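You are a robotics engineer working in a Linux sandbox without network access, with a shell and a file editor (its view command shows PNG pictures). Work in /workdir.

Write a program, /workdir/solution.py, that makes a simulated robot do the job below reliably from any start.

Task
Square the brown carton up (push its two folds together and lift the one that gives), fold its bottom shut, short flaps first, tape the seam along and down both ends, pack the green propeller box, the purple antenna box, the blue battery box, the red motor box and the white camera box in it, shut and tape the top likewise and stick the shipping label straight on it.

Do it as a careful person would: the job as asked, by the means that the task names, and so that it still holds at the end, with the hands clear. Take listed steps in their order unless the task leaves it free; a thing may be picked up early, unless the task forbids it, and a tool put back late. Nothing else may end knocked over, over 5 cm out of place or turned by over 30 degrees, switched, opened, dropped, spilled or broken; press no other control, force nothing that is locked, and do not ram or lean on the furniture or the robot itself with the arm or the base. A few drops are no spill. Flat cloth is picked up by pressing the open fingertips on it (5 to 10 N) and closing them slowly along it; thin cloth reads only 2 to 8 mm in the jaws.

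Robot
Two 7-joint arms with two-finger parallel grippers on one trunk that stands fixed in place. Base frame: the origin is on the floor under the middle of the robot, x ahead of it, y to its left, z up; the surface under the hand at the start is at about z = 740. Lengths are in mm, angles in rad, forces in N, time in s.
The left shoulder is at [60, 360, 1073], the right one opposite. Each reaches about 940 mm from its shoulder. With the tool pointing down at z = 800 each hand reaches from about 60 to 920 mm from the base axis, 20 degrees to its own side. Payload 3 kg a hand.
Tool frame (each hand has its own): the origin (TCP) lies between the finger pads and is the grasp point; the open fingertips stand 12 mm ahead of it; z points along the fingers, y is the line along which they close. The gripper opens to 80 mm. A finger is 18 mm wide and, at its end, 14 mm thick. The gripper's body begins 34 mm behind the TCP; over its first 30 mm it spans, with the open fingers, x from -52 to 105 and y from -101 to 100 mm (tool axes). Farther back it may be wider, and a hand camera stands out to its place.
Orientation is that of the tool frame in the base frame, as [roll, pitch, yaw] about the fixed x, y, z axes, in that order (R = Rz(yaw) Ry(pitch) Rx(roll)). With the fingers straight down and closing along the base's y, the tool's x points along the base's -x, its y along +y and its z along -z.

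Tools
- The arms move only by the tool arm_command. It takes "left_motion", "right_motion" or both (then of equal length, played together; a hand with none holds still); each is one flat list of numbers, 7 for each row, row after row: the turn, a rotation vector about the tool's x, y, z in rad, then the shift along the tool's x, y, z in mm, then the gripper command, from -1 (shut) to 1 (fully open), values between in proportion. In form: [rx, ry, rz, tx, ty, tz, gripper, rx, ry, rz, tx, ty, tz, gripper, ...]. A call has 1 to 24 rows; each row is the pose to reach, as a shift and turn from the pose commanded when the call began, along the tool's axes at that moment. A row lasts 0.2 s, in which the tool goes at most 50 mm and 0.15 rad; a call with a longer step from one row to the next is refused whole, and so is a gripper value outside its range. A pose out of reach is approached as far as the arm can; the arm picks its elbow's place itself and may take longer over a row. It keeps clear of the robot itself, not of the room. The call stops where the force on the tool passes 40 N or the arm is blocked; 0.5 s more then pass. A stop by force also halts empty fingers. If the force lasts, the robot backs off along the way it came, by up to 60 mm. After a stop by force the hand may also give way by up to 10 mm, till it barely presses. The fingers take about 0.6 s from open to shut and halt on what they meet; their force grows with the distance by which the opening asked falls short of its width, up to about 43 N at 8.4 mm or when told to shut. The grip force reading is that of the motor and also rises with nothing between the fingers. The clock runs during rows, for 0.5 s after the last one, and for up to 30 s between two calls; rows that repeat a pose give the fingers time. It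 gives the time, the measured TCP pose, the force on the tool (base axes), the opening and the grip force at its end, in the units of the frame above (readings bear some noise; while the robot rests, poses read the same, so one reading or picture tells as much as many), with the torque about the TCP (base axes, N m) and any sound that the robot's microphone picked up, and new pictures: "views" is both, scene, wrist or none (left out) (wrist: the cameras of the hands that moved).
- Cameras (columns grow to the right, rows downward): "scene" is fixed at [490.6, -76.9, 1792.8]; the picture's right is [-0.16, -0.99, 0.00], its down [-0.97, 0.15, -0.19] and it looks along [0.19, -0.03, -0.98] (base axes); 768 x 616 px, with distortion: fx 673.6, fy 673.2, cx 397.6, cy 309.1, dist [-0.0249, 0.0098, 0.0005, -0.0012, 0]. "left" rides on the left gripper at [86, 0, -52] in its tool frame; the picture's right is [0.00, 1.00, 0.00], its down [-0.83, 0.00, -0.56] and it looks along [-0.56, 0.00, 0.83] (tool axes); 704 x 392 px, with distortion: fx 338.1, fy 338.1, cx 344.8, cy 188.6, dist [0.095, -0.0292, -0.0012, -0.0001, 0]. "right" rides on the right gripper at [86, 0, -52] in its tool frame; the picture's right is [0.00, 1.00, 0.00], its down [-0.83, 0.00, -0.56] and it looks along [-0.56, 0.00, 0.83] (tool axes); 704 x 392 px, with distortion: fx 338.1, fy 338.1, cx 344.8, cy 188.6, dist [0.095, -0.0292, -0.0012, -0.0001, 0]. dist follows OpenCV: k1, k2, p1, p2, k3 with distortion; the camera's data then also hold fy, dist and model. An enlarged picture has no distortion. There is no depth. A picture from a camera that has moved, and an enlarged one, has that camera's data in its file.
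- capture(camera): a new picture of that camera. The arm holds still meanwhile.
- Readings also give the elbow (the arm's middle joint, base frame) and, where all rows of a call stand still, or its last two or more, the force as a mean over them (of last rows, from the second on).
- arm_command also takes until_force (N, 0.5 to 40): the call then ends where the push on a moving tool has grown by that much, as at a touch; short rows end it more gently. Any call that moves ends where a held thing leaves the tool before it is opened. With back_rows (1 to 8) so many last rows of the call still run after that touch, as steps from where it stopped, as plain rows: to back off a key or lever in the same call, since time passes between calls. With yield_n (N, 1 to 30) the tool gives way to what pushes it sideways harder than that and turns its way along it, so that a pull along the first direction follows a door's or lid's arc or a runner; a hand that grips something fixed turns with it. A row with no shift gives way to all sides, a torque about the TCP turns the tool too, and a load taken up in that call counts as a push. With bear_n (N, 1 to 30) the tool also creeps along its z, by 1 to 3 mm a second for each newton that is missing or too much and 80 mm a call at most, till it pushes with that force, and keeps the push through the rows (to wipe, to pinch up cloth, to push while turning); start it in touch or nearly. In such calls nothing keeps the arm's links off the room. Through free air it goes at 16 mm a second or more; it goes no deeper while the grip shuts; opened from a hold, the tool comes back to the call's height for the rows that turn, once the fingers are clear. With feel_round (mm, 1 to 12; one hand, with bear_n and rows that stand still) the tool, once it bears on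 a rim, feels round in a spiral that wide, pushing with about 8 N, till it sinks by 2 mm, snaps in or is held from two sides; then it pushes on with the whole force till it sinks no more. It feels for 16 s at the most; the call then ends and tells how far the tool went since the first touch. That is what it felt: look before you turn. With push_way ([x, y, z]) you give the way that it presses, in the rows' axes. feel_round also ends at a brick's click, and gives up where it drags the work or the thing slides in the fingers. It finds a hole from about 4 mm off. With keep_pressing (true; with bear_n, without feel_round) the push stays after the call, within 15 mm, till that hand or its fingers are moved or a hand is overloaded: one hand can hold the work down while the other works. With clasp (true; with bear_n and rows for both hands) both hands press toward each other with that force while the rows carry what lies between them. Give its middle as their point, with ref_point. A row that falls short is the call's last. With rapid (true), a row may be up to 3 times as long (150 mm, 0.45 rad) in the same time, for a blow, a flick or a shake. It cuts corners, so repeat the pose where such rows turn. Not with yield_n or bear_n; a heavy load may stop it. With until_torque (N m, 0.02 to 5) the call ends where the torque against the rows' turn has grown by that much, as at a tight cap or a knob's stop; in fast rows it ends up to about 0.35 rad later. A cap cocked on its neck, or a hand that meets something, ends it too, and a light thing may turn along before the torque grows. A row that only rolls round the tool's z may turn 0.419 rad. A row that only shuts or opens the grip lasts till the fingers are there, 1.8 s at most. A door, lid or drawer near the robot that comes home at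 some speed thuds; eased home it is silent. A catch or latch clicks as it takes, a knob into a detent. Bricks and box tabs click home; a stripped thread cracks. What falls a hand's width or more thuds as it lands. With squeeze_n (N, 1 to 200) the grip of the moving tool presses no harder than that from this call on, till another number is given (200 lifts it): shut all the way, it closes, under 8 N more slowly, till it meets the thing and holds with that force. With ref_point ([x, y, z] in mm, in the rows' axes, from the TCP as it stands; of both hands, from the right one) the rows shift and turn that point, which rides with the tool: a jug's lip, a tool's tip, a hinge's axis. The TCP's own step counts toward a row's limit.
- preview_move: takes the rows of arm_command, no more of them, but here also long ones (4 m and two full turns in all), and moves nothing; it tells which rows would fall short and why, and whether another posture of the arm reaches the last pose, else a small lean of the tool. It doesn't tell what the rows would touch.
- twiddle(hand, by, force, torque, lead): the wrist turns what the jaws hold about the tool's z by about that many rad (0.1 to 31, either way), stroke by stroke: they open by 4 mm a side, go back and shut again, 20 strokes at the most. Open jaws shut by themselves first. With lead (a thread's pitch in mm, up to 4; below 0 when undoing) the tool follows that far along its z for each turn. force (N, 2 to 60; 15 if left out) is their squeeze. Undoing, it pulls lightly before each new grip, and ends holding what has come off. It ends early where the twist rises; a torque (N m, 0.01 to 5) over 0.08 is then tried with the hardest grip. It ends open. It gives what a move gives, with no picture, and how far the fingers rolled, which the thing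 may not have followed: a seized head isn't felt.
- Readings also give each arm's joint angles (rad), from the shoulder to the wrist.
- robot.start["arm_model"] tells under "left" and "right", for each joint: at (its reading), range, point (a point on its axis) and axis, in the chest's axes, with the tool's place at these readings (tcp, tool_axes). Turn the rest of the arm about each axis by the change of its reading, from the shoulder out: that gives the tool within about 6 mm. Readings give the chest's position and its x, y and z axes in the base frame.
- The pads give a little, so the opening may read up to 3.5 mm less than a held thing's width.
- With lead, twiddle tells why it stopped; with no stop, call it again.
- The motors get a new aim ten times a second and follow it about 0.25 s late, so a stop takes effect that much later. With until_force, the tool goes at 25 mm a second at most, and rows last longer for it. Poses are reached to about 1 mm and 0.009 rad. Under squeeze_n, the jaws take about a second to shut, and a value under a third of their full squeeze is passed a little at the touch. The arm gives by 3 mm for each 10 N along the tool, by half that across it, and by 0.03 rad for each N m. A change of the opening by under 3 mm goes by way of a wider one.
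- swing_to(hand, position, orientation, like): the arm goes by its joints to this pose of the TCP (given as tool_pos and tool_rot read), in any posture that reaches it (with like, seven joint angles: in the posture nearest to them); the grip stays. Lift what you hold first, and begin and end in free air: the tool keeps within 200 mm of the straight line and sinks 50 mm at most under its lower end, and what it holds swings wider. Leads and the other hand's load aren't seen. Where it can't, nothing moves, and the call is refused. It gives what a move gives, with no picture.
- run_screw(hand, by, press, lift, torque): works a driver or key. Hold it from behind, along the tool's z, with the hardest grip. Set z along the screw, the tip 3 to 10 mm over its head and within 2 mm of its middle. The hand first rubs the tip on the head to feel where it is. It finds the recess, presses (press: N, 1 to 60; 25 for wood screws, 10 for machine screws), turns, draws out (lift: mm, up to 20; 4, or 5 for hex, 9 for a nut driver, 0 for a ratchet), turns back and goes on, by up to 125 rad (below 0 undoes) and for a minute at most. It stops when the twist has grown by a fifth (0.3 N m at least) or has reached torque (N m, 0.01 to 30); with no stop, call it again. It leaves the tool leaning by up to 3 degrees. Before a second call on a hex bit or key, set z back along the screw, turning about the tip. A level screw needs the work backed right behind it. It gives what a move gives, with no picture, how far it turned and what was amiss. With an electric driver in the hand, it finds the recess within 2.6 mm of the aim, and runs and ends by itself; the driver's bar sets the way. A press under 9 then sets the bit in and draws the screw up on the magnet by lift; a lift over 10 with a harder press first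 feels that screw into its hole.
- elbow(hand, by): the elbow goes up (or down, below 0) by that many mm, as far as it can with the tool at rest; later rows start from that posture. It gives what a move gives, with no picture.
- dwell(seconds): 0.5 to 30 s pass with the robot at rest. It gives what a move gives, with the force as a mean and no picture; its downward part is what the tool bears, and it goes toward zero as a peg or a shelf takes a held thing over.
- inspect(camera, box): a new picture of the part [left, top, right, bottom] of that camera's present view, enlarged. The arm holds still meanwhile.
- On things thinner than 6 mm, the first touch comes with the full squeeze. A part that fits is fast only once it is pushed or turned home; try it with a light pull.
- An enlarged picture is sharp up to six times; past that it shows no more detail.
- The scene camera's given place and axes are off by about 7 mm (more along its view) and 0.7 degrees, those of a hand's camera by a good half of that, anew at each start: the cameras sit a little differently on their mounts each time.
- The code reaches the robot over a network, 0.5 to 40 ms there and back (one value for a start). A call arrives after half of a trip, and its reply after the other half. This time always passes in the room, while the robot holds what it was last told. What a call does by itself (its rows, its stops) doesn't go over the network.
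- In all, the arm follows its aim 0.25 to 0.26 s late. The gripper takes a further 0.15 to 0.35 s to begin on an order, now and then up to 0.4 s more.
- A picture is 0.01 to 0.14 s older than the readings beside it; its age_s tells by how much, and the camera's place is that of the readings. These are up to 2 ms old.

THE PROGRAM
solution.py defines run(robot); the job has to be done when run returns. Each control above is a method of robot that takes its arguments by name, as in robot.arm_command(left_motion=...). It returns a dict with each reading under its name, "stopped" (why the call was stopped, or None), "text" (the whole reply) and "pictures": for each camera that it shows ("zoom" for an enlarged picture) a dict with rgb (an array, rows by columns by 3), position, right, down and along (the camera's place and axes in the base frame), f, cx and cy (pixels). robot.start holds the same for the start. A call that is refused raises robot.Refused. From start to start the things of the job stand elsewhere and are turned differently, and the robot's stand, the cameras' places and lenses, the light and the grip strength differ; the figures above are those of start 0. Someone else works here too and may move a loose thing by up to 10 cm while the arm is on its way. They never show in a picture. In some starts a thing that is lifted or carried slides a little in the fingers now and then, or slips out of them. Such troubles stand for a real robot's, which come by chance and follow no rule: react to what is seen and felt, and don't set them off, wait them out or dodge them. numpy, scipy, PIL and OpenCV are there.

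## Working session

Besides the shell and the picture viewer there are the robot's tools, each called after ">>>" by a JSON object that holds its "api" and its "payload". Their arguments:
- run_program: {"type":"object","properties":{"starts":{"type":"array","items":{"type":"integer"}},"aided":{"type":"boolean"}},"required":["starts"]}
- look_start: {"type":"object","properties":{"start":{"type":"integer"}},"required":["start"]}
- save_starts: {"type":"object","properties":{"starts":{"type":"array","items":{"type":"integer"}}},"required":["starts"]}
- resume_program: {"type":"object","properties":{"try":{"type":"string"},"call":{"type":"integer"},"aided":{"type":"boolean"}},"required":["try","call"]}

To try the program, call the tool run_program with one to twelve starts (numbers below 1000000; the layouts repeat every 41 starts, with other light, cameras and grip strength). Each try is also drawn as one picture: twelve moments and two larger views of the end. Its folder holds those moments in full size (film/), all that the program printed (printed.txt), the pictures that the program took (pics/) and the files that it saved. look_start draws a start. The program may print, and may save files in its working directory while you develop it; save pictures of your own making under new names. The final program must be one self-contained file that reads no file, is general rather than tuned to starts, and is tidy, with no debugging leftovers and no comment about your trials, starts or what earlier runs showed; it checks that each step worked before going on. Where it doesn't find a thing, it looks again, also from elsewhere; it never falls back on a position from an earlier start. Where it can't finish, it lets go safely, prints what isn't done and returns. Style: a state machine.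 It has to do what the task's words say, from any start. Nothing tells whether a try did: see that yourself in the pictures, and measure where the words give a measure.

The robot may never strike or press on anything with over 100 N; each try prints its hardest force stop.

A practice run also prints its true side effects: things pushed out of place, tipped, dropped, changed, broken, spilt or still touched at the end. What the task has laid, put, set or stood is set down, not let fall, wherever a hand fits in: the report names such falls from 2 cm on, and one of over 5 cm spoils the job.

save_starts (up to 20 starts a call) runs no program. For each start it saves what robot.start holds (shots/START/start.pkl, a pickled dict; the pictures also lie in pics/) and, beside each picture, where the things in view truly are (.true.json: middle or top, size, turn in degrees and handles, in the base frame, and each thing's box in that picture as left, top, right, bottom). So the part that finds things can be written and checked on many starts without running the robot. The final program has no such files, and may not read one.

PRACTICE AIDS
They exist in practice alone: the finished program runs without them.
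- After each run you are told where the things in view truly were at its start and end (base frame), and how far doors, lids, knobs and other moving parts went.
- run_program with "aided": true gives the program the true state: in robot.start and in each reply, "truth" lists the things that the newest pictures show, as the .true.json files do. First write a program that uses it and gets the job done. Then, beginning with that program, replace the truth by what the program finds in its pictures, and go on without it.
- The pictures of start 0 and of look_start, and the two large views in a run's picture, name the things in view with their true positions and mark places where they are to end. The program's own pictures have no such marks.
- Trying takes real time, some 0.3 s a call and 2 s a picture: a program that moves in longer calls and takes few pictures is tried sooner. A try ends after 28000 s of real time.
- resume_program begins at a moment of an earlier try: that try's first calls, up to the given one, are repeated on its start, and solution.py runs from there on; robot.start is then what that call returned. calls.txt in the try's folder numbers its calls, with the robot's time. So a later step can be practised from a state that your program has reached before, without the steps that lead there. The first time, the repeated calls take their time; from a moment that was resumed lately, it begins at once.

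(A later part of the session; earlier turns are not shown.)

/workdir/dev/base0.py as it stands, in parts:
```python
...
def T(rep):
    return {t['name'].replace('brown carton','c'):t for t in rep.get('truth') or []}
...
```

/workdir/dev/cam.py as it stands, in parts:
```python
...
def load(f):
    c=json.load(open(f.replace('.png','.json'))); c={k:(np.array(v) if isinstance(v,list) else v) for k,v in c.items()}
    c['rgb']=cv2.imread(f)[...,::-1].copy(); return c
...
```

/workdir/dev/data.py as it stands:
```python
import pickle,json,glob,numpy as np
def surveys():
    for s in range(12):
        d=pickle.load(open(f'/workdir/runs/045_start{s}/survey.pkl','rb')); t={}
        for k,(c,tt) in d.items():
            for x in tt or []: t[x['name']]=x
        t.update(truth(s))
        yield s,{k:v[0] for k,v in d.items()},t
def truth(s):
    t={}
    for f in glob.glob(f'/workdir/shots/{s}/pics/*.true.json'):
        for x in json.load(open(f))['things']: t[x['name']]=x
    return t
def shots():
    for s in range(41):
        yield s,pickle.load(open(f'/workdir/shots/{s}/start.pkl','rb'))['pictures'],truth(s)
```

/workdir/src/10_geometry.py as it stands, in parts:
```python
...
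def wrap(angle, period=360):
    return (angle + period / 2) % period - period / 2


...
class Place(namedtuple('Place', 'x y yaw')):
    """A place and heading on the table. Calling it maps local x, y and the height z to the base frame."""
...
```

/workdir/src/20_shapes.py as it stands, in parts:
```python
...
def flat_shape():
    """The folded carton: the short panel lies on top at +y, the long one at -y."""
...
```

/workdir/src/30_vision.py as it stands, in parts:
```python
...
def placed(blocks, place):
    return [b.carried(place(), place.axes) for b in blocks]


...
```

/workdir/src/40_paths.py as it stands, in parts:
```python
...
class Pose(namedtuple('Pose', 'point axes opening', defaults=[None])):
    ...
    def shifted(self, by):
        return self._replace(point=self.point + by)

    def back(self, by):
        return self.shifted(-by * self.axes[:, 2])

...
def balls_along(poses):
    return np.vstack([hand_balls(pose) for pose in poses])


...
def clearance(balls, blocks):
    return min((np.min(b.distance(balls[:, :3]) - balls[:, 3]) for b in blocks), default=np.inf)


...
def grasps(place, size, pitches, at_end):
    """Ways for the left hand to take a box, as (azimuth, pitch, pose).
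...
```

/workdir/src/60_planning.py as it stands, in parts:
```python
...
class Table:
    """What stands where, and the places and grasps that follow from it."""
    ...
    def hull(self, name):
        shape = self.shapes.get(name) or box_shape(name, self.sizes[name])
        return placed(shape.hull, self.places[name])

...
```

```bash
cd /workdir; cat src/40_paths.py src/50_arms.py
```

```text
# ---------------------------------------------------------------- hand poses and paths

DOWN = np.diag([-1.0, 1.0, -1.0])       # fingers down, closing along y, the camera toward -x
SHOULDERS = {hand: np.array([60, 360 * SIDE[hand], 1073]) for hand in HANDS}
CAMERA = np.array([86, 0, -52.0])       # in the tool's frame
GAZE = unit([-.45, 0, .89])             # the middle of the picture's part above the fingers
HIGH = TABLE + 370                      # clear of everything on the table
GUN_GRIP = np.array([-40, -17.6, 0])    # in the gun's frame
ROLLER = np.array([142, -51, 0])
ROLLER_RADIUS = 12.0
FAR_WALL = HALF_LONG + CARD / 2 + ROLLER_RADIUS     # the roller's x on an end wall
FAR_LEAN, NEAR_LEAN = 15.0, -50.0       # of the gun at the two end walls
WALL_TAPE = 65.0                        # how far down the end walls the tape goes
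FLIP_OFFSET = 21.0                      # of the clasp from half the walls' height, toward the top


class Pose(namedtuple('Pose', 'point axes opening', defaults=[None])):
    """A pose of a tool; an opening of None leaves the fingers as they are."""

    def shifted(self, by):
        return self._replace(point=self.point + by)

    def back(self, by):
        return self.shifted(-by * self.axes[:, 2])

    def raised(self, z):
        return self._replace(point=at_height(self.point, max(z, self.point[2])))

    def opened(self, opening):
        return self._replace(opening=opening)

    def within(self, place):
        return Pose(place.all(self.point), place.axes @ self.axes, self.opening)


def fingertip(point, axes, opening=None, x=0.0, y=0.0):
    """The pose that brings the spot (x, y) of the fingertips' plane to a point."""
    return Pose(np.asarray(point, float) - axes @ [x, y, 12], axes, opening)


def downward(azimuth=0.0, pitch=0.0):
    return rot(Z, azimuth) @ rot(Y, pitch) @ DOWN


def sideways(hand, lean, twist=0.0):
    """The hand comes from its own side, leaning by this much from upright, the camera on top."""
    return rot(Y, twist) @ rot(X, -SIDE[hand] * lean) @ downward(90 * SIDE[hand])


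def gaze(point, azimuth, distance, pitch=0.0):
    """The pose from which the hand's camera sees a point."""
    axes = downward(azimuth, pitch)
    return Pose(point - axes @ (CAMERA + GAZE * distance), axes, 80)


def azimuth_of(axes):
    return np.degrees(np.arctan2(-axes[0, 1], axes[1, 1]))


def easy_posture(hand, pose):
    """Rough joint angles (rad) for a pose, with the elbow up."""
    s = SIDE[hand]
    reach = pose.back(207).point - SHOULDERS[hand]
    forearm = unit(reach - at_height(.25 * reach, 280))
    normal, hinge = unit(np.cross(Z, reach)), np.cross(forearm, pose.axes[:, 2])
    roll = np.arctan2(np.cross(normal, hinge) @ forearm, normal @ hinge)
    x, y, z = -forearm @ pose.axes
    last = np.radians(wrap(s * np.degrees(np.arctan2(y, x)) + 45) - 45)
    return [-s * np.arctan2(reach[1], reach[0]), .1, 0, 2.1, -s * roll, np.arccos(-z), last]


def turnable(hand, pose):
    """Whether the last joint is well within its range."""
    return -3.35 < easy_posture(hand, pose)[6] < 1.8


def reach_left(hand, pose):
    """How much farther the arm could stretch."""
    x, y, z = (SHOULDERS[hand] - pose.back(207).point) @ pose.axes
    return 715 - np.hypot(np.hypot(x, y) - 88, z)


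def hand_balls(pose):
    """The hand and wrist as rows of centre and radius."""
    half = (80 if pose.opening is None else pose.opening) / 2
    balls = [(0, y, z, 22) for y in (-79, -52, -26, 0, 26, 52, 79) for z in (-56, -84)]
    balls += [(-34, 0, -60, 20), (50, 0, -72, 18), (91, 0, -62, 24), (0, 0, -132, 50), (0, 0, -215, 95)]
    for s in (-1, 1):
        balls += [(0, s * (half + 7), 4, 8), (0, s * (half + 13), -11, 11), (0, s * (half + 14), -26, 12)]
        balls += [(x, s * 93, -42, 9) for x in (-11, 11)]
    balls = np.array(balls, float)
    balls[:, :3] = pose.point + balls[:, :3] @ pose.axes.T
    return balls


def block_balls(blocks, spacing=25):
    """Points on the edges of blocks, as balls without radius."""
    lines = np.concatenate([b.edges() for b in blocks])
    points = np.vstack([points_on(lines, *sample_lines(lines, spacing)), *(b.corners() for b in blocks)])
    return np.column_stack([points, np.zeros(len(points))])


def balls_along(poses):
    return np.vstack([hand_balls(pose) for pose in poses])


def balls_within(balls, place):
    return np.column_stack([place.all(balls[:, :3]), balls[:, 3]])


def clearance(balls, blocks):
    return min((np.min(b.distance(balls[:, :3]) - balls[:, 3]) for b in blocks), default=np.inf)


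def fold_pose(hand, angle, lift, bite):
    """A hand at its fold of the flat carton, opened to an angle, in the flat carton's frame.

    With a lift of 0 the long panel lies on the table, with 1 the two folds are level.
    """
    opened = np.radians(angle)
    rise = lift * np.arctan2(150 * np.sin(opened), 210 + 150 * np.cos(opened))
    hinge = np.array([0, -30, TABLE + np.interp(angle, [10, 60], [3.6, 6.6])])
    left = hinge + 210 * np.array([0, np.cos(rise), np.sin(rise)])
    right = hinge + 150 * np.array([0, -np.cos(opened - rise), np.sin(opened - rise)])
    inward = unit(right - left) * bite
    if hand == 'left':
        return fingertip(left + inward, rot(X, -np.clip(angle - np.degrees(rise) - 15, 8, 75)) @ downward(-90), 50, -9)
    return fingertip(right - inward, rot(X, np.interp(angle, [10, 60], [8, 30])) @ downward(90), 50, -9)


def squaring_path(hand):
    """Push the folds together, lift the one that gives, go on past square and come back."""
    stages = [(angle, np.clip((angle - 15) / 30, 0, 1)) for angle in (2, 2, 5, 8, 11, *range(15, 136, 5))]
    stages += [(angle, 1) for angle in range(130, 109, -5)] + [(105, .8), (105, .6), (102, .4), (100, .3)]
    return [fold_pose(hand, angle, lift, np.interp(angle, [8, 25, 40], [9, 2, 0])) for angle, lift in stages]


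def clasp_pose(hand, half, z, twist, lean=68):
    """A hand with both fingertips on a wall that is half a width from the middle."""
    return fingertip([0, SIDE[hand] * (half + 9 * abs(np.cos(np.radians(lean)))), z], sideways(hand, lean, twist), 60)


def flip_pose(hand, half, z, twist):
    return clasp_pose(hand, half, z, twist, np.interp(abs(twist), [0, 180], [68, 122]))


def short_flap_pose(hand, attitude, inward, up, roll=15):
    """One finger at a short flap, inward and up from its hinge, in the frame of the carton's long axis."""
    s = -SIDE[hand]
    axes = rot(Y, roll * s) @ downward(90 if attitude == 'inverted' else 90 * s)
    point = [s * (HALF_LONG - inward), 0, MIDDLE[attitude] + SHORT_HINGE + up]
    return fingertip(point, axes, 80, y=-40 * s * np.sign(axes[0, 1]))


def short_flap_path(hand, attitude):
    """Fold a short flap in. The empty carton's flaps are bent far past flat, so that they stay down."""
    stages = [(-38, 115, 5), (-38, 48, 5), (-25, 48, 8), (0, 44), (20, 32), (29, 15), (29, 0), (29, -9)]
    if attitude == 'inverted':
        stages += [(29, -15), (24, -30, 10), (18, -32, 7), (14, -32, 5), (10, -32, 3.5), (7, -32, 2),
                   (20, -25, 10), (29, -10)]
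    return [short_flap_pose(hand, attitude, *stage) for stage in stages + [(29, 20), (20, 60, 10), (0, 115, 5)]]


def long_flap_pose(hand, attitude, angle, radius, off=0.0, x=82.0, inside=False):
    """The fingertips on the long flap at the hand's side, which is bent inward by an angle."""
    s = SIDE[hand]
    bent = rot(X, s * angle)
    normal = bent @ Y * (-s if inside else s)
    axes = sideways(hand, 45 if inside else 65)
    hinge = np.array([x, s * HALF_SHORT, MIDDLE[attitude] + LONG_HINGE])
    point = hinge + bent @ Z * radius + normal * (CARD / 2 + 9 * abs(axes[:, 0] @ normal) + off)
    return fingertip(point, axes, 40 if inside else 6)


def spreading_path(hand):
    """Bend a long top flap far outward from the inside, so that it stays out of the hand's way."""
    stages = [(0, 150, 20), (0, 100, 20), (0, 68, 20)]
    stages += [(-angle, np.interp(angle, [0, 45, 90], [68, 62, 54])) for angle in range(0, 151, 10)]
    stages += [(-angle, 54) for angle in range(135, 50, -15)] + [(-40, 150)]
    return [long_flap_pose(hand, 'upright', *stage, x=0, inside=True) for stage in stages]


def closing_path(hand, attitude, angle, x=82.0):
    """Come behind a long flap that stands at an angle, and bend it flat."""
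    if angle < -25:
        stages = [(-60, 160), (angle - 25, 105), (angle - 33, 60)]
    else:
        stages = [(0, 130, 60), (0, 45, 40), (min(angle, 45), 45, 18)]
    bends = np.linspace(max(stages[-1][0], -100), 90, int(90 - stages[-1][0]) // 10 + 1)
    stages += [(bend, np.interp(bend, [0, 50], [62 if angle < -25 else 45, 45])) for bend in bends] + [(90, 45, -2)]
    return [long_flap_pose(hand, attitude, *stage, x=x) for stage in stages]


def top_of(attitude):
    return MIDDLE[attitude] + LONG_HINGE + CARD / 2


def straddle_pose(attitude, angle, off=0.0, up=0.0):
    """The left hand bends its long flap with one finger; at 90 degrees the other finger is on the other flap."""
    point = np.array([-80, HALF_SHORT, MIDDLE[attitude] + LONG_HINGE + up]) + rot(X, angle) @ [0, CARD / 2 + off, 37]
    return fingertip(point, DOWN, 80, y=40)


def steady_pose(attitude, up, out=0.0):
    """The left hand holds the carton down beside the seam."""
    return fingertip([10, 55 + out, top_of(attitude) + up], sideways('left', 65), 50, -9)


def gun_pose(x, z, lean, y=0.0):
    """The right hand with the gun's roller at this place; the handle leans toward +x by the angle."""
    gun = rot(Y, lean) @ np.column_stack([-Z, X, -Y])
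    return Pose(np.array([x, y, z]) + gun @ (GUN_GRIP - ROLLER), gun @ DOWN)


def gun_balls(pose):
    """The gun in the hand."""
    balls = np.array([(36, 8, 0, 56), (142, -51, 0, 20), (95, -40, 0, 28), (-90, -17.6, 0, 18), (-140, -17.6, 0, 18)])
    balls[:, :3] = pose.point + (balls[:, :3] - GUN_GRIP) @ (pose.axes @ DOWN).T
    return balls


def label_pinch_pose():
    """The left hand's jaws over and under the label's free end, in the feeder's frame."""
    return fingertip([-35, 0, LABEL_HEIGHT], rot(Y, -55) @ downward(-90), 34)


def label_laying_pose(x, up, opening=None):
    return fingertip([x, 38, top_of('upright') + up], rot(Y, -42) @ downward(-90), opening)


def work_poses():
    """The poses that bound the work round the carton's spot, in its frame: by hand, and with the gun."""
    poses = {}
    for hand in HANDS:
        poses[hand] = [flip_pose(hand, half, MIDDLE['upright'] + FLIP_OFFSET, 0) for half in (75, 110)]
        poses[hand] += spreading_path(hand)[12:19:3] + closing_path(hand, 'upright', -75)[:5]
        poses[hand] += short_flap_path(hand, 'upright')[:3]
    taping = [gun_pose(x, top_of(attitude) + up, lean) for attitude in MIDDLE for x, up, lean in (
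        (FAR_WALL + 14, -WALL_TAPE, FAR_LEAN), (FAR_WALL + 14, 20, FAR_LEAN),
        (-FAR_WALL - 14, 12, NEAR_LEAN), (-FAR_WALL - 30, -WALL_TAPE, NEAR_LEAN))]
    return poses, taping


def grasps(place, size, pitches, at_end):
    """Ways for the left hand to take a box, as (azimuth, pitch, pose).

    At its end, a box is held by the top edge and hangs low once the hand is upright.
    """
    for quarter, pitch in itertools.product(range(4), pitches):
        along, across = size[:2] if quarter % 2 == 0 else size[1::-1]
        if across > 50:
            continue
        turned = place.moved(turn=90 * quarter)
        axes = downward(turned.yaw, pitch)
        if at_end:
            pose = Pose(turned(along / 2, 0, TABLE + size[2]) + axes @ [4, 0, 1], axes, across + 24)
        else:
            pose = Pose(turned(z=TABLE + size[2] - 1), axes, across + 24)
        if turnable('left', pose) and min(reach_left('left', p) for p in (pose, pose.back(70))) > 12:
            yield turned.yaw, pitch, pose


# ---------------------------------------------------------------- arms


class Trouble(Exception):
    """A step did not go as it should."""


class Arms:
    """Moves the hands along poses given in the base frame."""

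    def __init__(self, robot):
        self.robot, self.reply = robot, robot.start
        self.aim = {hand: self.pose(hand) for hand in HANDS}

    def pose(self, hand):
        return Pose(*tool_pose(self.reply, hand))

    def opening(self, hand):
        return self.reply[hand + '_opening']

    def force(self, hand):
        return np.array(self.reply.get(hand + '_mean force', self.reply[hand + '_contact_force']))

    def _resume_from_reading(self, hand):
        self.aim[hand] = self.pose(hand).opened(self.aim[hand].opening)

    def _rows(self, paths, step, turn):
        """Cut the paths into rows. Paths with equally many poses keep in step."""
        legs = {}
        for hand, path in paths.items():
            legs[hand], last = [], self.aim[hand]
            for pose in path:
                pose = pose.opened(last.opening) if pose.opening is None else pose
                way = Rotation.from_matrix(last.axes.T @ pose.axes).as_rotvec()
                count = max(np.linalg.norm(pose.point - last.point) / step, np.degrees(np.linalg.norm(way)) / turn, 1)
                legs[hand].append((last, pose, way, math.ceil(count)))
                last = pose
        in_step = len({len(path) for path in paths.values()}) == 1
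        rows = {hand: [] for hand in paths}
        for hand in paths:
            for k, (last, pose, way, count) in enumerate(legs[hand]):
                count = max(other[k][3] for other in legs.values()) if in_step else count
                for share in np.arange(1, count + 1) / count:
                    rows[hand].append(Pose(last.point + (pose.point - last.point) * share,
                                           last.axes @ Rotation.from_rotvec(way * share).as_matrix(), pose.opening))
        length = max(len(r) for r in rows.values())
        return {hand: r + r[-1:] * (length - len(r)) for hand, r in rows.items()}, length

    def move(self, paths, step=48, turn=8.4, loaded=False, **options):
        """Follow a path of poses with each given hand. Tells whether a force that was asked for ended it.

        In free air the move also makes up for the arm's present error; a loaded move keeps the arm's tension.
        """
        if not loaded:
            for hand in paths:
                self._resume_from_reading(hand)
        rows, length = self._rows(paths, step, turn)
        for first in range(0, length, 24):
            motions = {}
            for hand in paths:
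                start, numbers = self.aim[hand], []
                for row in rows[hand][first:first + 24]:
                    numbers += [*Rotation.from_matrix(start.axes.T @ row.axes).as_rotvec(),
                                *(row.point - start.point) @ start.axes, np.clip(row.opening / 40 - 1, -1, 1)]
                    self.aim[hand] = row
                motions[hand + '_motion'] = [float(n) for n in numbers]
            self.reply = self.robot.arm_command(**motions, **options)
            stopped = self.reply['stopped']
            for hand in paths:
                short = np.linalg.norm(self.pose(hand).point - self.aim[hand].point)
                if stopped or 'bear_n' in options or short > 25:
                    self._resume_from_reading(hand)
                if short > 25 and not stopped and 'bear_n' not in options:
                    raise Trouble(f'the {hand} hand fell {short:.0f} mm short')
            if stopped and 'as was asked' in stopped:
                return True
            if stopped:
                raise Trouble(stopped)
        return False

    def go(self, hand, *path, **options):
        return self.move({hand: path}, **options)

    def both(self, path_of, place, **options):
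        """Move both hands along the paths that a function gives for each, in a place's frame."""
        return self.move({hand: [pose.within(place) for pose in path_of(hand)] for hand in HANDS}, **options)

    def touch(self, hand, pose, force, **options):
        return self.go(hand, pose, until_force=force, step=5, **options)

    def bear(self, hand, path, way, force, **options):
        """Follow a path while pressing along a way with a force."""
        push_way = [float(n) for n in way @ self.pose(hand).axes]
        self.go(hand, *path, bear_n=force, push_way=push_way, **options)

    def grip(self, hand, opening, **options):
        """Work the fingers where the hand is. Gives the opening that they reach."""
        self.go(hand, *[self.aim[hand].opened(opening)] * 3, loaded=True, **options)
        return self.opening(hand)

    def rise(self, hands=HANDS):
        paths = {hand: [self.pose(hand).raised(HIGH).opened(None)] for hand in hands
                 if self.pose(hand).point[2] < HIGH - 15}
        if paths:
            self.move(paths)

    def _turning_path(self, hand, pose):
        """A straight path to a pose that the joints can follow, or None if the arm has to swing there."""
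        start = self.pose(hand)
        joints = np.array(self.reply[hand + '_joint angles'])
        if abs(joints[4] - easy_posture(hand, start)[4]) > 1.1:
            return None
        twist = SIDE[hand] * np.degrees(easy_posture(hand, pose)[6] - joints[6])
        tilt = np.cross(start.axes[:, 2], pose.axes[:, 2])
        angle = np.arctan2(np.linalg.norm(tilt), start.axes[:, 2] @ pose.axes[:, 2])
        tilt = tilt * angle / max(np.linalg.norm(tilt), 1e-9)
        rest = (Rotation.from_rotvec(tilt).as_matrix() @ start.axes).T @ pose.axes
        roll = np.degrees(np.arctan2(rest[1, 0], rest[0, 0]))
        roll = -twist + wrap(roll + twist)
        return [Pose(start.point + (pose.point - start.point) * share,
                     Rotation.from_rotvec(tilt * share).as_matrix() @ start.axes @ rot(Z, roll * share), pose.opening)
                for share in (1 / 3, 2 / 3, 1)]

    def travel(self, poses, height=HIGH):
        """Bring hands to poses by way of a safe height, rolling the wrists the way that their joints allow."""
        paths = {hand: [self.pose(hand).raised(height).opened(None)] for hand in poses
                 if self.pose(hand).point[2] < height - 15}
        if paths:
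            self.move(paths)
        paths = {}
        for hand, pose in poses.items():
            above = pose.raised(height)
            path = self._turning_path(hand, above)
            if path is None:
                self.swing(hand, above)
            paths[hand] = (path or [above] * 3) + [pose]
        self.move(paths)

    def swing(self, hand, pose):
        """Go by the joints into the easy posture, well out on the hand's own side."""
        aside = Pose(np.array([480, -170 + 380 * SIDE[hand], HIGH + 30]), pose.axes)
        try:
            self.reply = self.robot.swing_to(
                hand=hand, position=[float(n) for n in aside.point],
                orientation=[float(n) for n in Rotation.from_matrix(aside.axes).as_euler('xyz')],
                like=[float(n) for n in easy_posture(hand, aside)])
        except self.robot.Refused as refusal:
            raise Trouble(str(refusal)) from refusal
        self._resume_from_reading(hand)
        if self.reply['stopped']:
            raise Trouble(self.reply['stopped'])
```

```bash
cd /workdir; cat src/60_planning.py; cat dev/p1.py; cat dev/lib.py
```

```text
# ---------------------------------------------------------------- planning

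WORK_POSES, TAPING_POSES = work_poses()
SPREAD = (0, 0, -75, -75)       # the top flaps during packing
# Per box: the pitch at which it is taken by its end (None: upright, in the middle), and the hand's x and y in the
# carton. The two long boxes go on the floor and the others on top of them, where the fingers can set them down.
PACKING = {'green': (24, 34, -26), 'purple': (28, 28, 26), 'blue': (None, 12, 26),
           'red': (None, 25, -24), 'white': (None, -25, -25)}


class Table:
    """What stands where, and the places and grasps that follow from it."""

    def __init__(self):
        self.edge = None
        self.shapes = {'gun': gun_shape(), 'feeder': feeder_shape(), 'board': board_shape(), 'shirts': shirts_shape()}
        self.sizes = dict(BOXES)
        self.places = {}
        self.spot = None            # where the carton is worked on

    def hull(self, name):
        shape = self.shapes.get(name) or box_shape(name, self.sizes[name])
        return placed(shape.hull, self.places[name])

    def blocks(self, without=()):
        return [block for name in self.places if name not in without for block in self.hull(name)]

    def fixtures(self, without=()):
        return self.blocks((*BOXES, *without))

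    def loose_boxes(self):
        return [name for name in BOXES if name in self.places]

    def work_balls(self):
        """The room that the hands, the gun and the carton need, in the frame of the spot."""
        hands = balls_along(WORK_POSES['left'] + WORK_POSES['right'])
        turning = np.column_stack([circle(0, 0, TABLE + 5, 138, 30), np.zeros(30)])
        floor = np.array([(x, y, TABLE + 5, 20) for x in range(-100, 101, 40) for y in range(-70, 71, 35)])
        gun = np.vstack([balls_along(p.opened(22) for p in TAPING_POSES)] + [gun_balls(p) for p in TAPING_POSES])
        return np.vstack([hands, turning, floor]), gun

    def choose_spot(self):
        """The place for the carton with the most room and reach to spare."""
        hands, gun = self.work_balls()
        pinch = label_pinch_pose().within(self.places['feeder'])
        pinch = balls_along([pinch, pinch.back(50)])
        shut = [Block.spanning((-109, 109), (-79, 79), (TABLE, top_of('upright')))]
        filling = [Pose(np.array([x, -26, TABLE + 72]), downward(180 * (x < 0))) for x in (-35, 35)]
        fixtures, but_gun = self.fixtures(), self.fixtures(['gun'])

        def spare(spot):
            reach = [reach_left('right', p.within(spot)) for p in TAPING_POSES + WORK_POSES['right'][-3:]]
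            reach += [reach_left('left', p.within(spot)) for p in filling]
            rooms = [min(reach) - 5, 478 - max(reach), spot.x - 130 - self.edge]
            if min(rooms) > -10:
                rooms += [clearance(balls_within(hands, spot), fixtures), clearance(balls_within(gun, spot), but_gun),
                          clearance(pinch, placed(shut, spot))]
            return -np.log(np.exp(-np.array(rooms) / 8).sum()) * 8 - 100 * (len(rooms) == 3)

        spots = itertools.product(range(490, 611, 12), range(-290, -30, 15), range(-5, 31, 5))
        self.spot = max((Place(*spot) for spot in spots), key=spare)
        return spare(self.spot)

    def squaring_balls(self):
        """The room needed to square the carton and to clasp it, in the flat carton's frame."""
        poses = [pose for hand in HANDS for pose in squaring_path(hand)[::4] + [fold_pose(hand, 2, 0, -12)]]
        poses += [clasp_pose(hand, half, TABLE + 120, -45).shifted(62 * Y) for hand in HANDS for half in (105, 140)]
        return np.vstack([balls_along(poses), block_balls(flat_shape().hull)])

    def choose_squaring_place(self):
        balls, fixtures = self.squaring_balls(), self.fixtures()

        def worth(place):
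            room = min(clearance(balls_within(balls, place), fixtures), place.x - self.edge - 85, 25)
            return room - (place.gap(Place(self.spot.x - 80, self.spot.y - 50, 0)) + 4 * abs(place.yaw)) / 15

        places = itertools.product(range(440, 581, 20), range(-350, -49, 15), (-16, -8, 0, 8, 16))
        return max((Place(*place) for place in places), key=worth)

    @staticmethod
    def sweep(route):
        rim = block_balls(flat_shape().hull, 20)
        rim = rim[rim[:, 2] > TABLE + 10]
        return np.vstack([balls_within(rim, a.toward(b, share)) for a, b in zip(route, route[1:])
                          for share in np.linspace(0, 1, 2 + int(a.gap(b) / 15 + abs(a.yaw - b.yaw) / 4))])

    def choose_route(self, start, goal):
        """A way to slide the flat carton that touches no fixture and few boxes."""
        start = start._replace(yaw=goal.yaw + wrap(start.yaw - goal.yaw))
        fixtures = self.fixtures()

        def cost(route):
            balls = self.sweep(route)
            struck = sum(clearance(balls, self.hull(name)) < 8 for name in self.loose_boxes())
            length = sum(a.gap(b) for a, b in zip(route, route[1:]))
            return 20 * max(0, 8 - clearance(balls, fixtures)) + 10 * struck + length / 25

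        routes = [[start, goal]]
        for x, y in itertools.product((-50, 0, 50), (-50, 0, 50, 100)):
            middle = Place(max(goal.x + x, self.edge + 75), goal.y + y, 0)
            routes.append([start, middle._replace(yaw=start.yaw), middle._replace(yaw=goal.yaw), goal])
        return min(routes, key=cost)

    def best_grasp(self, name, place, options, obstacles):
        """The roomiest of some grasps of a box, or None if none is free."""
        def room(grasp):
            pose = grasp[2]
            balls = balls_along([pose, pose.back(30), pose.back(70), pose.shifted(40 * Z), pose.shifted(90 * Z)])
            return min(clearance(balls, obstacles), 15)

        free = [(room(grasp), grasp) for grasp in grasps(place, self.sizes[name], *options)]
        free = [(spare - abs(pitch) / 6 - abs(wrap(azimuth + 90)) / 60, (azimuth, pitch, pose))
                for spare, (azimuth, pitch, pose) in free if spare > 4]
        return max(free, key=lambda pair: pair[0])[1] if free else None

    def packing_grasp(self, name, place, carton):
        """The grasp with which a box can go straight into the carton, once those before it are packed."""
        pitch = PACKING[name][0]
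        before = list(BOXES)[:list(BOXES).index(name) + 1]
        obstacles = self.blocks(before) + placed(carton_shape('upright', SPREAD).blocks, carton)
        return self.best_grasp(name, place, ([pitch or 0], pitch is not None), obstacles)

    def moving_grasp(self, name, obstacles):
        return self.best_grasp(name, self.places[name], ([0, 15, -15, 30, -30, 45, -45], False),
                               self.blocks([name]) + obstacles)

    def choose_parking(self, name, grasp, keep_free, obstacles):
        """A free place to which a box can be moved with this grasp, and from which it can be packed."""
        here = self.places[name]
        held = Pose(here.local(grasp.point), here.axes.T @ grasp.axes, grasp.opening)
        others = self.blocks([name]) + obstacles
        hull = box_shape(name, self.sizes[name]).hull
        places = [Place(x, y, here.yaw + azimuth - azimuth_of(grasp.axes)) for azimuth in (0, -45, -90, -135, -180)
                  for x in np.arange(max(self.edge + 70, 330), self.edge + 420, 25)
                  for y in np.arange(self.spot.y + 200, self.places['shirts'].y + 130, 25)]
        for place in sorted(places, key=lambda p: p.gap(here) + abs(wrap(p.yaw - here.yaw)) / 2):
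            pose = held.within(place)
            if (clearance(keep_free, placed(hull, place)) > 25
                    and clearance(block_balls(placed(hull, place)), others) > 45
                    and turnable('left', pose) and reach_left('left', pose) > 30
                    and clearance(balls_along([pose, pose.back(50)]), others) > 10
                    and self.packing_grasp(name, place, self.spot)):
                return place, pose
        raise Trouble(f'no free place for the {name} box')

    def in_the_way(self, keep_free):
        """The boxes that have to be moved before the carton is opened."""
        return [name for name in self.loose_boxes() if clearance(keep_free, self.hull(name)) < 8
                or not self.packing_grasp(name, self.places[name], self.spot)]

exec(open('/workdir/dev/lib.py').read())
LAY=pickle.load(open('/workdir/dev/lay.pkl','rb'))
sel=[int(a) for a in sys.argv[1:]] or range(41)
for s in sel:
    L=LAY[s]; T=Table(); T.edge=L['edge']; t0=time.time()
    for k in (*T.shapes,*BOXES): T.places[k]=Place(*L[k])
    sp=T.choose_spot(); sq=T.choose_squaring_place(); fl=Place(*L['flat']); r=T.choose_route(fl,sq)
    hands,gun=T.work_balls(); kf=np.vstack([balls_within(np.vstack([hands,gun]),T.spot),balls_within(T.squaring_balls(),sq),T.sweep(r)])
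    moved=[]; flat=placed(flat_shape().hull,fl)
    for it in range(8):
        todo=T.in_the_way(kf)
        if not todo: break
        for n in todo:
            g=T.moving_grasp(n,flat)
            if g:
                try: T.places[n]=T.choose_parking(n,g[2],kf,flat)[0]; moved.append('%s%d'%(n[0],g[1]))
                except Trouble as e: moved.append('NOPLACE '+n); continue
                break
        else: moved.append('STUCK '+str(todo)); break
    print(s,'d',L['dx'].__round__(),round(L['dy']),'spot %d %d %d'%T.spot,'sp %.0f'%sp,'sq %d %d %d'%sq,'cl %.0f'%clearance(balls_within(T.squaring_balls(),sq),T.fixtures()),'route',len(r),'%.0f'%clearance(T.sweep(r),T.fixtures()),*moved,'%.0fs'%(time.time()-t0))
import sys,glob,time,pickle,json
sys.path.insert(0,'/workdir/dev')
for _f in sorted(glob.glob('/workdir/src/[1-9]*.py')): exec(compile(open(_f).read(),_f,'exec'))
from data import *
np.set_printoptions(precision=2,suppress=True,linewidth=200)
CT=np.column_stack([[0,1,0],unit([-.827,0,-.562]),unit([-.562,0,.827])])
def draw(view,lines,im=None,col=(0,255,255),sc=2):
    if im is None: im=cv2.resize(view.rgb[...,::-1],None,fx=sc,fy=sc,interpolation=cv2.INTER_CUBIC)
    for p in view.project(np.asarray(lines).reshape(-1,3)):
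        if np.abs(p).max()<5000: cv2.circle(im,tuple(((p+.5)*sc*8-4).astype(int)),8,col,-1,cv2.LINE_AA,3)
    return im
def drawfit(view,shape,place,im=None,col=(0,255,255),sc=2):
    w,s=visible_edges(view,shape,place)
    return draw(view,place()+points_on(shape.lines,w,s)@place.axes.T,im,col,sc)
import os
def calib(s):
    f=f'/workdir/dev/cal/{s}.pkl'
    if not os.path.exists(f):
        os.makedirs('/workdir/dev/cal',exist_ok=True); d=pickle.load(open(f'/workdir/shots/{s}/start.pkl','rb')); out={}
        for h in HANDS:
            o=np.array(d[h+'_tool_pos']); R=Rotation.from_euler('xyz',d[h+'_tool_rot']).as_matrix()
            out[h]=calibrate(View(d['pictures'][h]),o,R,d[h+'_opening'])
        pickle.dump(out,open(f,'wb'))
    return pickle.load(open(f,'rb'))
def mkview(pic,s,h,op=80,cal=True):
    v=View(pic); R=v.axes@CT.T; o=v.eye-R@[86.42,-.08,-51.85]
    if cal:
        c=calib(s)[h]; v.eye=v.eye+R@c[0]; v.axes=rot(v.axes[:,2],c[1])@v.axes
    v.cover([b.carried(o,R) for b in finger_blocks(op)]); return v
def woodof(views):
    P=np.array([(x,y,TABLE) for x in range(420,800,10) for y in range(-650,300,10)],float); T=[]
    for v in views:
        i=v.index(v.project(P)); T.append(v.tones()[:,i[0],i[1]][:,v.valid[i]])
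    w=np.median(np.hstack(T),axis=1)
    for v in views: v.wood=w
    return w
def sviews(s,P,cal=True):
    V={k:mkview(P[k],s,k.strip('2'),cal=cal) for k in('left','left2','right','right2')}
    for h in HANDS: woodof([V[h],V[h+'2']])
    return V
def tplace(t,name):
    for k,v in t.items():
        if k.startswith(name): return Place(*v['centre'][:2],v['yaw']+(0 if 'gun' in k else 90))
def err(f,tp,per=360):
    if f is None: return 'NONE'
    return '%5.1f %5.1f %5.1f e%.2f c%.2f s%.2f'%(*(f.place.xy-tp.xy),wrap(f.place.yaw-tp.yaw,per),f.edges,f.colour,f.seen)
def tflat(t):
    if 'brown carton' in t: return Place(*t['brown carton']['centre'][:2],t['brown carton']['yaw']+90).moved(0,-75)
    v=t['brown carton inside']; return Place(*v['top'][:2],v['yaw']+90).moved(45,-75)
```

View /workdir/start0/pics/000_scene.png

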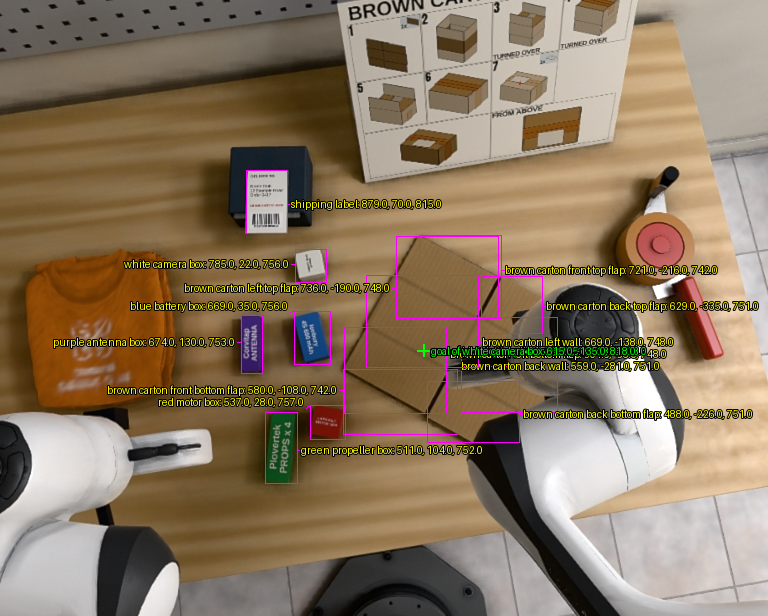

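```bash
cd /workdir; export OMP_NUM_THREADS=1; cat > dev/p2.py <<'E'
exec(open('/workdir/dev/lib.py').read())
LAY=pickle.load(open('/workdir/dev/lay.pkl','rb'))
for s in range(41):
    L=LAY[s]
    print(s,'d %d %d'%(L['dx'],L['dy']),' '.join('%s(%d,%d,%d)'%(k[:2],L[k][0]-L['dx'],L[k][1]-L['dy'],wrap(L[k][2],180 if k in BOXES else 360)) for k in ('flat','gun','feeder','shirts',*BOXES)))
E
python dev/p2.py
```

```text
0 d 98 1 fl(505,-222,-38) gu(589,-538,10) fe(780,68,-8) sh(635,353,0) gr(412,102,-13) pu(575,128,-6) bl(570,33,6) re(438,26,-18) wh(686,20,-87)
1 d 100 -99 fl(629,-247,-8) gu(614,-507,-14) fe(737,59,-3) sh(635,353,0) gr(638,71,7) pu(660,157,-3) bl(605,-16,-15) re(545,96,3) wh(483,-8,-24)
2 d 0 -5 fl(489,-227,-27) gu(686,-549,6) fe(748,75,0) sh(635,353,0) gr(529,110,-13) pu(655,180,-15) bl(669,-12,78) re(644,90,16) wh(483,182,87)
3 d 0 -50 fl(482,-179,-73) gu(581,-446,-1) fe(804,56,13) sh(635,353,0) gr(689,37,-33) pu(620,144,8) bl(452,38,52) re(441,139,-19) wh(520,141,-33)
4 d 0 95 fl(624,-252,-5) gu(608,-531,11) fe(774,83,19) sh(635,353,0) gr(441,165,31) pu(665,116,-50) bl(544,7,38) re(449,-11,50) wh(554,110,-70)
5 d 137 43 fl(561,-228,-1) gu(584,-507,-4) fe(789,89,35) sh(635,353,0) gr(657,90,15) pu(531,135,-69) bl(488,32,-38) re(457,146,-29) wh(626,9,5)
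6 d 100 -99 fl(420,-169,-94) gu(568,-549,12) fe(754,76,-1) sh(635,353,0) gr(686,-133,-84) pu(667,181,6) bl(621,80,-16) re(444,8,-3) wh(515,145,14)
7 d 100 1 fl(572,-246,26) gu(727,-563,5) fe(779,61,3) sh(635,353,0) gr(568,94,-13) pu(492,1,-81) bl(645,2,-66) re(621,167,-2) wh(444,144,21)
8 d 0 0 fl(464,-197,-89) gu(732,-621,30) fe(767,87,-5) sh(635,353,0) gr(651,-9,-22) pu(594,162,4) bl(531,5,75) re(428,-16,83) wh(485,111,-74)
9 d 50 -50 fl(672,-204,7) gu(630,-535,2) fe(751,103,2) sh(635,353,0) gr(477,-10,16) pu(591,171,-10) bl(635,29,-4) re(572,93,14) wh(490,128,80)
10 d 50 51 fl(565,-271,7) gu(643,-581,8) fe(749,103,15) sh(635,353,0) gr(389,107,22) pu(524,166,-7) bl(634,-17,-58) re(636,81,9) wh(485,57,14)
11 d 50 -49 fl(603,-304,16) gu(640,-552,0) fe(755,76,26) sh(635,353,0) gr(637,106,2) pu(527,172,-22) bl(643,175,-7) re(529,98,88) wh(590,-57,-56)
12 d 100 -55 fl(666,-221,-3) gu(622,-529,4) fe(786,94,-26) sh(635,353,0) gr(654,57,4) pu(402,28,77) bl(467,170,-7) re(644,183,65) wh(542,80,-15)
13 d 150 45 fl(591,-259,23) gu(600,-504,-8) fe(765,129,8) sh(635,353,0) gr(595,71,-5) pu(621,160,-22) bl(630,-4,-13) re(453,-27,27) wh(447,147,-18)
14 d 50 0 fl(461,-312,-49) gu(731,-557,7) fe(774,91,-14) sh(635,353,0) gr(585,88,10) pu(474,56,58) bl(657,-23,22) re(559,-57,75) wh(471,-37,67)
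15 d 50 -49 fl(604,-228,-5) gu(634,-489,14) fe(746,48,1) sh(635,353,0) gr(648,74,6) pu(578,162,-57) bl(543,61,-78) re(451,27,-78) wh(433,152,-65)
16 d 0 2 fl(626,-217,17) gu(636,-536,18) fe(827,111,-12) sh(635,353,0) gr(695,100,-4) pu(676,157,-5) bl(649,15,9) re(588,160,77) wh(529,65,-14)
17 d 50 51 fl(504,-230,-20) gu(700,-525,14) fe(791,76,-2) sh(635,353,0) gr(454,37,72) pu(539,155,89) bl(717,40,72) re(598,58,-32) wh(475,140,65)
18 d 50 -49 fl(630,-231,0) gu(586,-480,10) fe(801,56,16) sh(635,353,0) gr(672,48,-88) pu(570,169,20) bl(452,11,-75) re(372,11,20) wh(605,56,-22)
19 d 50 -55 fl(556,-220,24) gu(599,-480,-1) fe(765,57,3) sh(635,353,0) gr(566,64,65) pu(633,185,-19) bl(690,37,78) re(431,39,-69) wh(533,178,24)
20 d 150 -5 fl(537,-221,-2) gu(607,-493,4) fe(723,109,7) sh(635,353,0) gr(654,127,-88) pu(530,93,7) bl(621,16,-2) re(413,11,1) wh(519,185,81)
21 d 0 0 fl(638,-235,0) gu(625,-505,19) fe(775,52,23) sh(635,353,0) gr(617,77,32) pu(625,169,-10) bl(382,27,-47) re(518,18,5) wh(620,-10,73)
22 d 38 47 fl(566,-252,42) gu(656,-542,0) fe(713,90,-3) sh(635,353,0) gr(453,6,74) pu(568,96,-36) bl(622,-3,-62) re(753,-49,82) wh(429,143,-61)
23 d 50 0 fl(583,-256,18) gu(558,-527,16) fe(758,70,4) sh(635,353,0) gr(612,89,-27) pu(565,186,-7) bl(583,-9,-50) re(497,70,13) wh(500,-28,6)
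24 d 50 1 fl(537,-247,20) gu(604,-496,6) fe(782,57,14) sh(635,353,0) gr(546,93,80) pu(636,129,10) bl(644,-6,-14) re(486,-6,-68) wh(417,143,-33)
25 d 50 95 fl(400,-122,-110) gu(570,-437,1) fe(795,72,-10) sh(635,353,0) gr(481,151,89) pu(674,128,79) bl(689,-33,72) re(599,30,-41) wh(415,83,48)
26 d 0 1 fl(545,-274,-13) gu(702,-570,2) fe(794,98,-25) sh(635,353,0) gr(597,96,-11) pu(679,178,15) bl(623,-11,-57) re(476,38,34) wh(474,143,74)
27 d 100 0 fl(609,-249,1) gu(549,-496,-13) fe(805,49,-1) sh(635,353,0) gr(696,81,9) pu(670,167,44) bl(574,11,59) re(447,69,-58) wh(539,173,-35)
28 d 50 45 fl(662,-287,1) gu(690,-545,7) fe(751,79,-1) sh(635,353,0) gr(458,28,-56) pu(526,153,7) bl(648,22,51) re(554,-41,28) wh(740,182,23)
29 d 119 61 fl(528,-260,-22) gu(712,-545,8) fe(752,77,-7) sh(635,353,0) gr(560,53,16) pu(581,126,-14) bl(440,3,-28) re(562,-26,41) wh(435,96,-10)
30 d 100 -50 fl(543,-247,-97) gu(626,-487,10) fe(760,63,15) sh(635,353,0) gr(603,85,-14) pu(588,161,-3) bl(468,109,10) re(584,10,80) wh(482,181,-31)
31 d 32 58 fl(645,-249,5) gu(640,-553,11) fe(810,80,6) sh(635,353,0) gr(676,98,27) pu(545,156,-52) bl(623,1,77) re(449,-29,-80) wh(554,30,-70)
32 d 150 1 fl(524,-300,0) gu(635,-558,13) fe(749,78,19) sh(635,353,0) gr(596,133,25) pu(739,-98,37) bl(641,-5,-34) re(510,39,22) wh(649,-89,-84)
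33 d 0 0 fl(532,-262,-68) gu(687,-531,24) fe(773,105,-15) sh(635,353,0) gr(635,177,-1) pu(480,182,4) bl(591,31,-10) re(473,22,24) wh(453,107,54)
34 d 100 -50 fl(519,-212,-56) gu(654,-552,5) fe(748,74,20) sh(635,353,0) gr(448,175,-18) pu(624,146,-17) bl(460,16,75) re(646,17,0) wh(567,47,-4)
35 d 0 101 fl(561,-208,-98) gu(579,-513,-6) fe(796,65,29) sh(635,353,0) gr(670,60,-40) pu(518,168,-28) bl(559,-19,-50) re(633,160,77) wh(442,43,-12)
36 d 0 -100 fl(564,-221,-10) gu(631,-556,9) fe(755,49,6) sh(635,353,0) gr(650,32,-89) pu(509,156,21) bl(776,161,-4) re(495,56,-22) wh(571,66,-34)
37 d 0 0 fl(646,-237,2) gu(616,-488,4) fe(790,50,16) sh(635,353,0) gr(648,46,14) pu(533,84,77) bl(654,171,-52) re(533,-17,-83) wh(462,55,29)
38 d 0 45 fl(609,-263,0) gu(643,-518,0) fe(764,131,15) sh(635,353,0) gr(622,85,41) pu(627,188,1) bl(534,-19,62) re(364,4,-75) wh(454,129,0)
39 d 50 -55 fl(516,-197,3) gu(578,-487,-6) fe(748,65,1) sh(635,353,0) gr(497,101,-14) pu(674,176,30) bl(664,58,-13) re(745,-66,-33) wh(519,180,68)
40 d 100 100 fl(504,-201,-96) gu(592,-481,-15) fe(730,111,-6) sh(635,353,0) gr(586,152,78) pu(480,152,15) bl(609,-25,-36) re(445,55,48) wh(738,-58,30)
```

```bash
cd /workdir; export OMP_NUM_THREADS=1; cat > dev/p3.py <<'E'
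exec(open('/workdir/dev/lib.py').read())
LAY=pickle.load(open('/workdir/dev/lay.pkl','rb'))
for s in range(41):
    L=LAY[s]; T=Table(); T.edge=L['edge']
    for k in (*T.shapes,*BOXES): T.places[k]=Place(*L[k])
    out=[]
    for n in BOXES:
        best=None
        for az,p,pose in grasps(T.places[n],BOXES[n],[0,15,-15,30,-30,45,-45],False):
            balls=balls_along([pose,pose.back(30),pose.back(70),pose.shifted(40*Z)])
            r={k:clearance(balls,T.hull(k)) for k in T.places if k!=n}
            r['flat']=clearance(balls,placed(flat_shape().hull,Place(*L['flat'])))
            k=min(r,key=r.get)
            if best is None or r[k]>best[0]: best=(r[k],k,round(wrap(az)),p)
        if best is None: out.append(n+':unreach')
        elif best[0]<4: out.append('%s:%.0f %s az%d p%d |'%(n,*best))
    print(s,*out)
E
python dev/p3.py; python - <<'E'
import json,glob
t=json.load(open(glob.glob('/workdir/shots/21/pics/*scene*.true.json')[0]))
print(json.dumps(t)[:3000])
E
```

```text
0
1 purple:-10 shirts az177 p0 |
2 purple:-10 shirts az165 p0 |
3 purple:-3 white az-172 p45 |
4
5
6 green:unreach purple:-10 shirts az-174 p0 |
7 blue:1 feeder az114 p45 |
8 purple:-10 shirts az-176 p0 |
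9 purple:-10 shirts az-10 p0 |
10 purple:-10 shirts az173 p0 |
11 green:-2 blue az-178 p45 | purple:-10 shirts az-22 p0 | blue:-4 shirts az173 p0 |
12
13 purple:-10 shirts az158 p0 |
14
15
16 green:-4 purple az-4 p15 | purple:-10 shirts az-5 p0 | red:-2 shirts az-13 p0 |
17 purple:-2 white az89 p30 | blue:-6 feeder az-108 p30 |
18 green:-9 feeder az-88 p-45 | purple:-10 shirts az20 p0 | blue:3 red az-75 p45 |
19 purple:-10 shirts az-19 p0 | blue:-11 feeder az-102 p0 |
20 green:-19 feeder az-88 p0 |
21 purple:-10 shirts az170 p0 |
22 blue:-10 feeder az-62 p15 | red:-13 feeder az-8 p-15 |
23 purple:-10 shirts az173 p0 |
24
25 purple:-0 feeder az79 p30 |
26 purple:-10 shirts az-165 p0 |
27
28 white:-0 feeder az-67 p0 |
29
30 green:2 red az166 p45 | purple:-10 shirts az-3 p0 |
31 blue:2 white az-103 p15 |
32 purple:unreach blue:-2 red az-34 p-30 | white:unreach
33 green:-12 shirts az179 p0 |
34 purple:-5 shirts az-17 p15 |
35 purple:-10 shirts az-28 p45 |
36 green:-19 feeder az-89 p0 | blue:-11 feeder az-4 p0 |
37
38 purple:-10 shirts az-179 p0 |
39 purple:-14 feeder az-150 p30 | red:unreach
40 green:3 feeder az-102 p45 |
{"time_s": 0.0, "things": [{"name": "brown carton", "centre": [638.0, -160.0, 742.0], "size": [210.0, 101.0, 4.0], "yaw": -90.0, "tilt": 0, "foot_top_z": [740.0, 743.0], "box": [351, 280, 473, 344]}, {"name": "green propeller box", "centre": [617.0, 77.0, 752.0], "size": [36.0, 104.0, 24.0], "yaw": 122.0, "tilt": 0, "foot_top_z": [740.0, 764.0], "box": [239, 312, 312, 381]}, {"name": "brown carton inside", "top": [593.0, -160.0, 818.0], "size": [198.0, 138.0], "yaw": -90.0}, {"name": "purple antenna box", "centre": [625.0, 169.0, 753.0], "size": [28.0, 88.0, 26.0], "yaw": 80.0, "tilt": 0, "foot_top_z": [740.0, 766.0], "box": [206, 327, 223, 392]}, {"name":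 "blue battery box", "centre": [382.0, 27.0, 756.0], "size": [38.0, 72.0, 32.0], "yaw": -137.0, "tilt": 0, "foot_top_z": [740.0, 772.0], "box": [325, 468, 380, 533]}, {"name": "red motor box", "centre": [518.0, 18.0, 757.0], "size": [44.0, 44.0, 34.0], "yaw": -85.0, "tilt": 0, "foot_top_z": [740.0, 774.0], "box": [311, 378, 354, 424]}, {"name": "white camera box", "centre": [620.0, -10.0, 756.0], "size": [40.0, 40.0, 32.0], "yaw": -17.0, "tilt": 0, "foot_top_z": [740.0, 772.0], "box": [318, 311, 350, 344]}, {"name": "shipping label", "centre": [775.0, 52.0, 815.0], "size": [62.0, 100.0, 0.0], "yaw": -67.0, "tilt": 0, "foot_top_z": [814.0, 816.0], "box": [221, 190, 298, 265]}, {"name": "brown carton back wall", "centre": [639.0, -310.0, 751.0], "moves": "turns", "axis": [-1.0, -0.01, 0.0], "pivot": [640.0, -415.0, 749.0], "now": 178.0, "shut_open": [90.0, 0.0], "box": [448, 219, 607, 313]}, {"name": "brown carton back bottom flap", "centre": [550.0, -310.0, 751.0], "handles": [[521.0, -345.0, 751.0]], "moves": "turns", "axis": [0.01, -1.0, 0.0], "pivot": [588.0, -310.0, 751.0], "now": 0.0, "shut_open": [90.0, 0.0], "box": [473, 273, 626, 360]}, {"name": "brown carton back top flap", "centre": [728.0, -309.0, 751.0], "handles": [[758.0, -309.0, 751.0]], "moves": "turns", "axis": [-0.01, 1.0, 0.0], "pivot": [690.0, -309.0, 751.0], "now": 0.0, "shut_open": [90.0, 0.0], "box": [435, 183, 556, 249]}, {"name": "folded orange t-shirt", "centre": [635.0, 353.0, 792.0], "size": [215.0, 244.0, 21.0], "yaw": -90.0, "tilt": 0, "foot_top_z": [780.0, 804.0], "box": [-4, 442, 58, 486]}, {"name": "brown carton front bottom flap", "centre": [549.0, -160.0, 742.0], "handles": [[519.0, -127.0, 742.0]], "moves": "turns", "axis": [-0.01, 1.0, 0.0], "pivot": [587.0, -160.0, 742.0], "now": 0.0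, "shut_open": [90.0, 0.0], "box": [377, 313, 526, 392]}, {"name": "brown carton left wall", "centre": [638.0, -130.0, 748.0], "moves": "turns", "axis": [-1.0, -0.01, 0.0], "pivot": [638.0, -205.0, 749.0], "now": 2.0, "shut_open": [90.0, 0.0], "box": [352, 253, 470, 341]}, {"name": "red tape gun", "centre": [625.0, -505.0, 769.0], "size": [307.0, 125.0, 58.0], "yaw": 19.0, "tilt": 0, "foot_top_z": [740.0, 798.0], "handles": [[542.0, -551.0, 769.0]], "box": [607, 243, 624, 253]}, {"name": "brown carton left bottom flap", "centre": 
```

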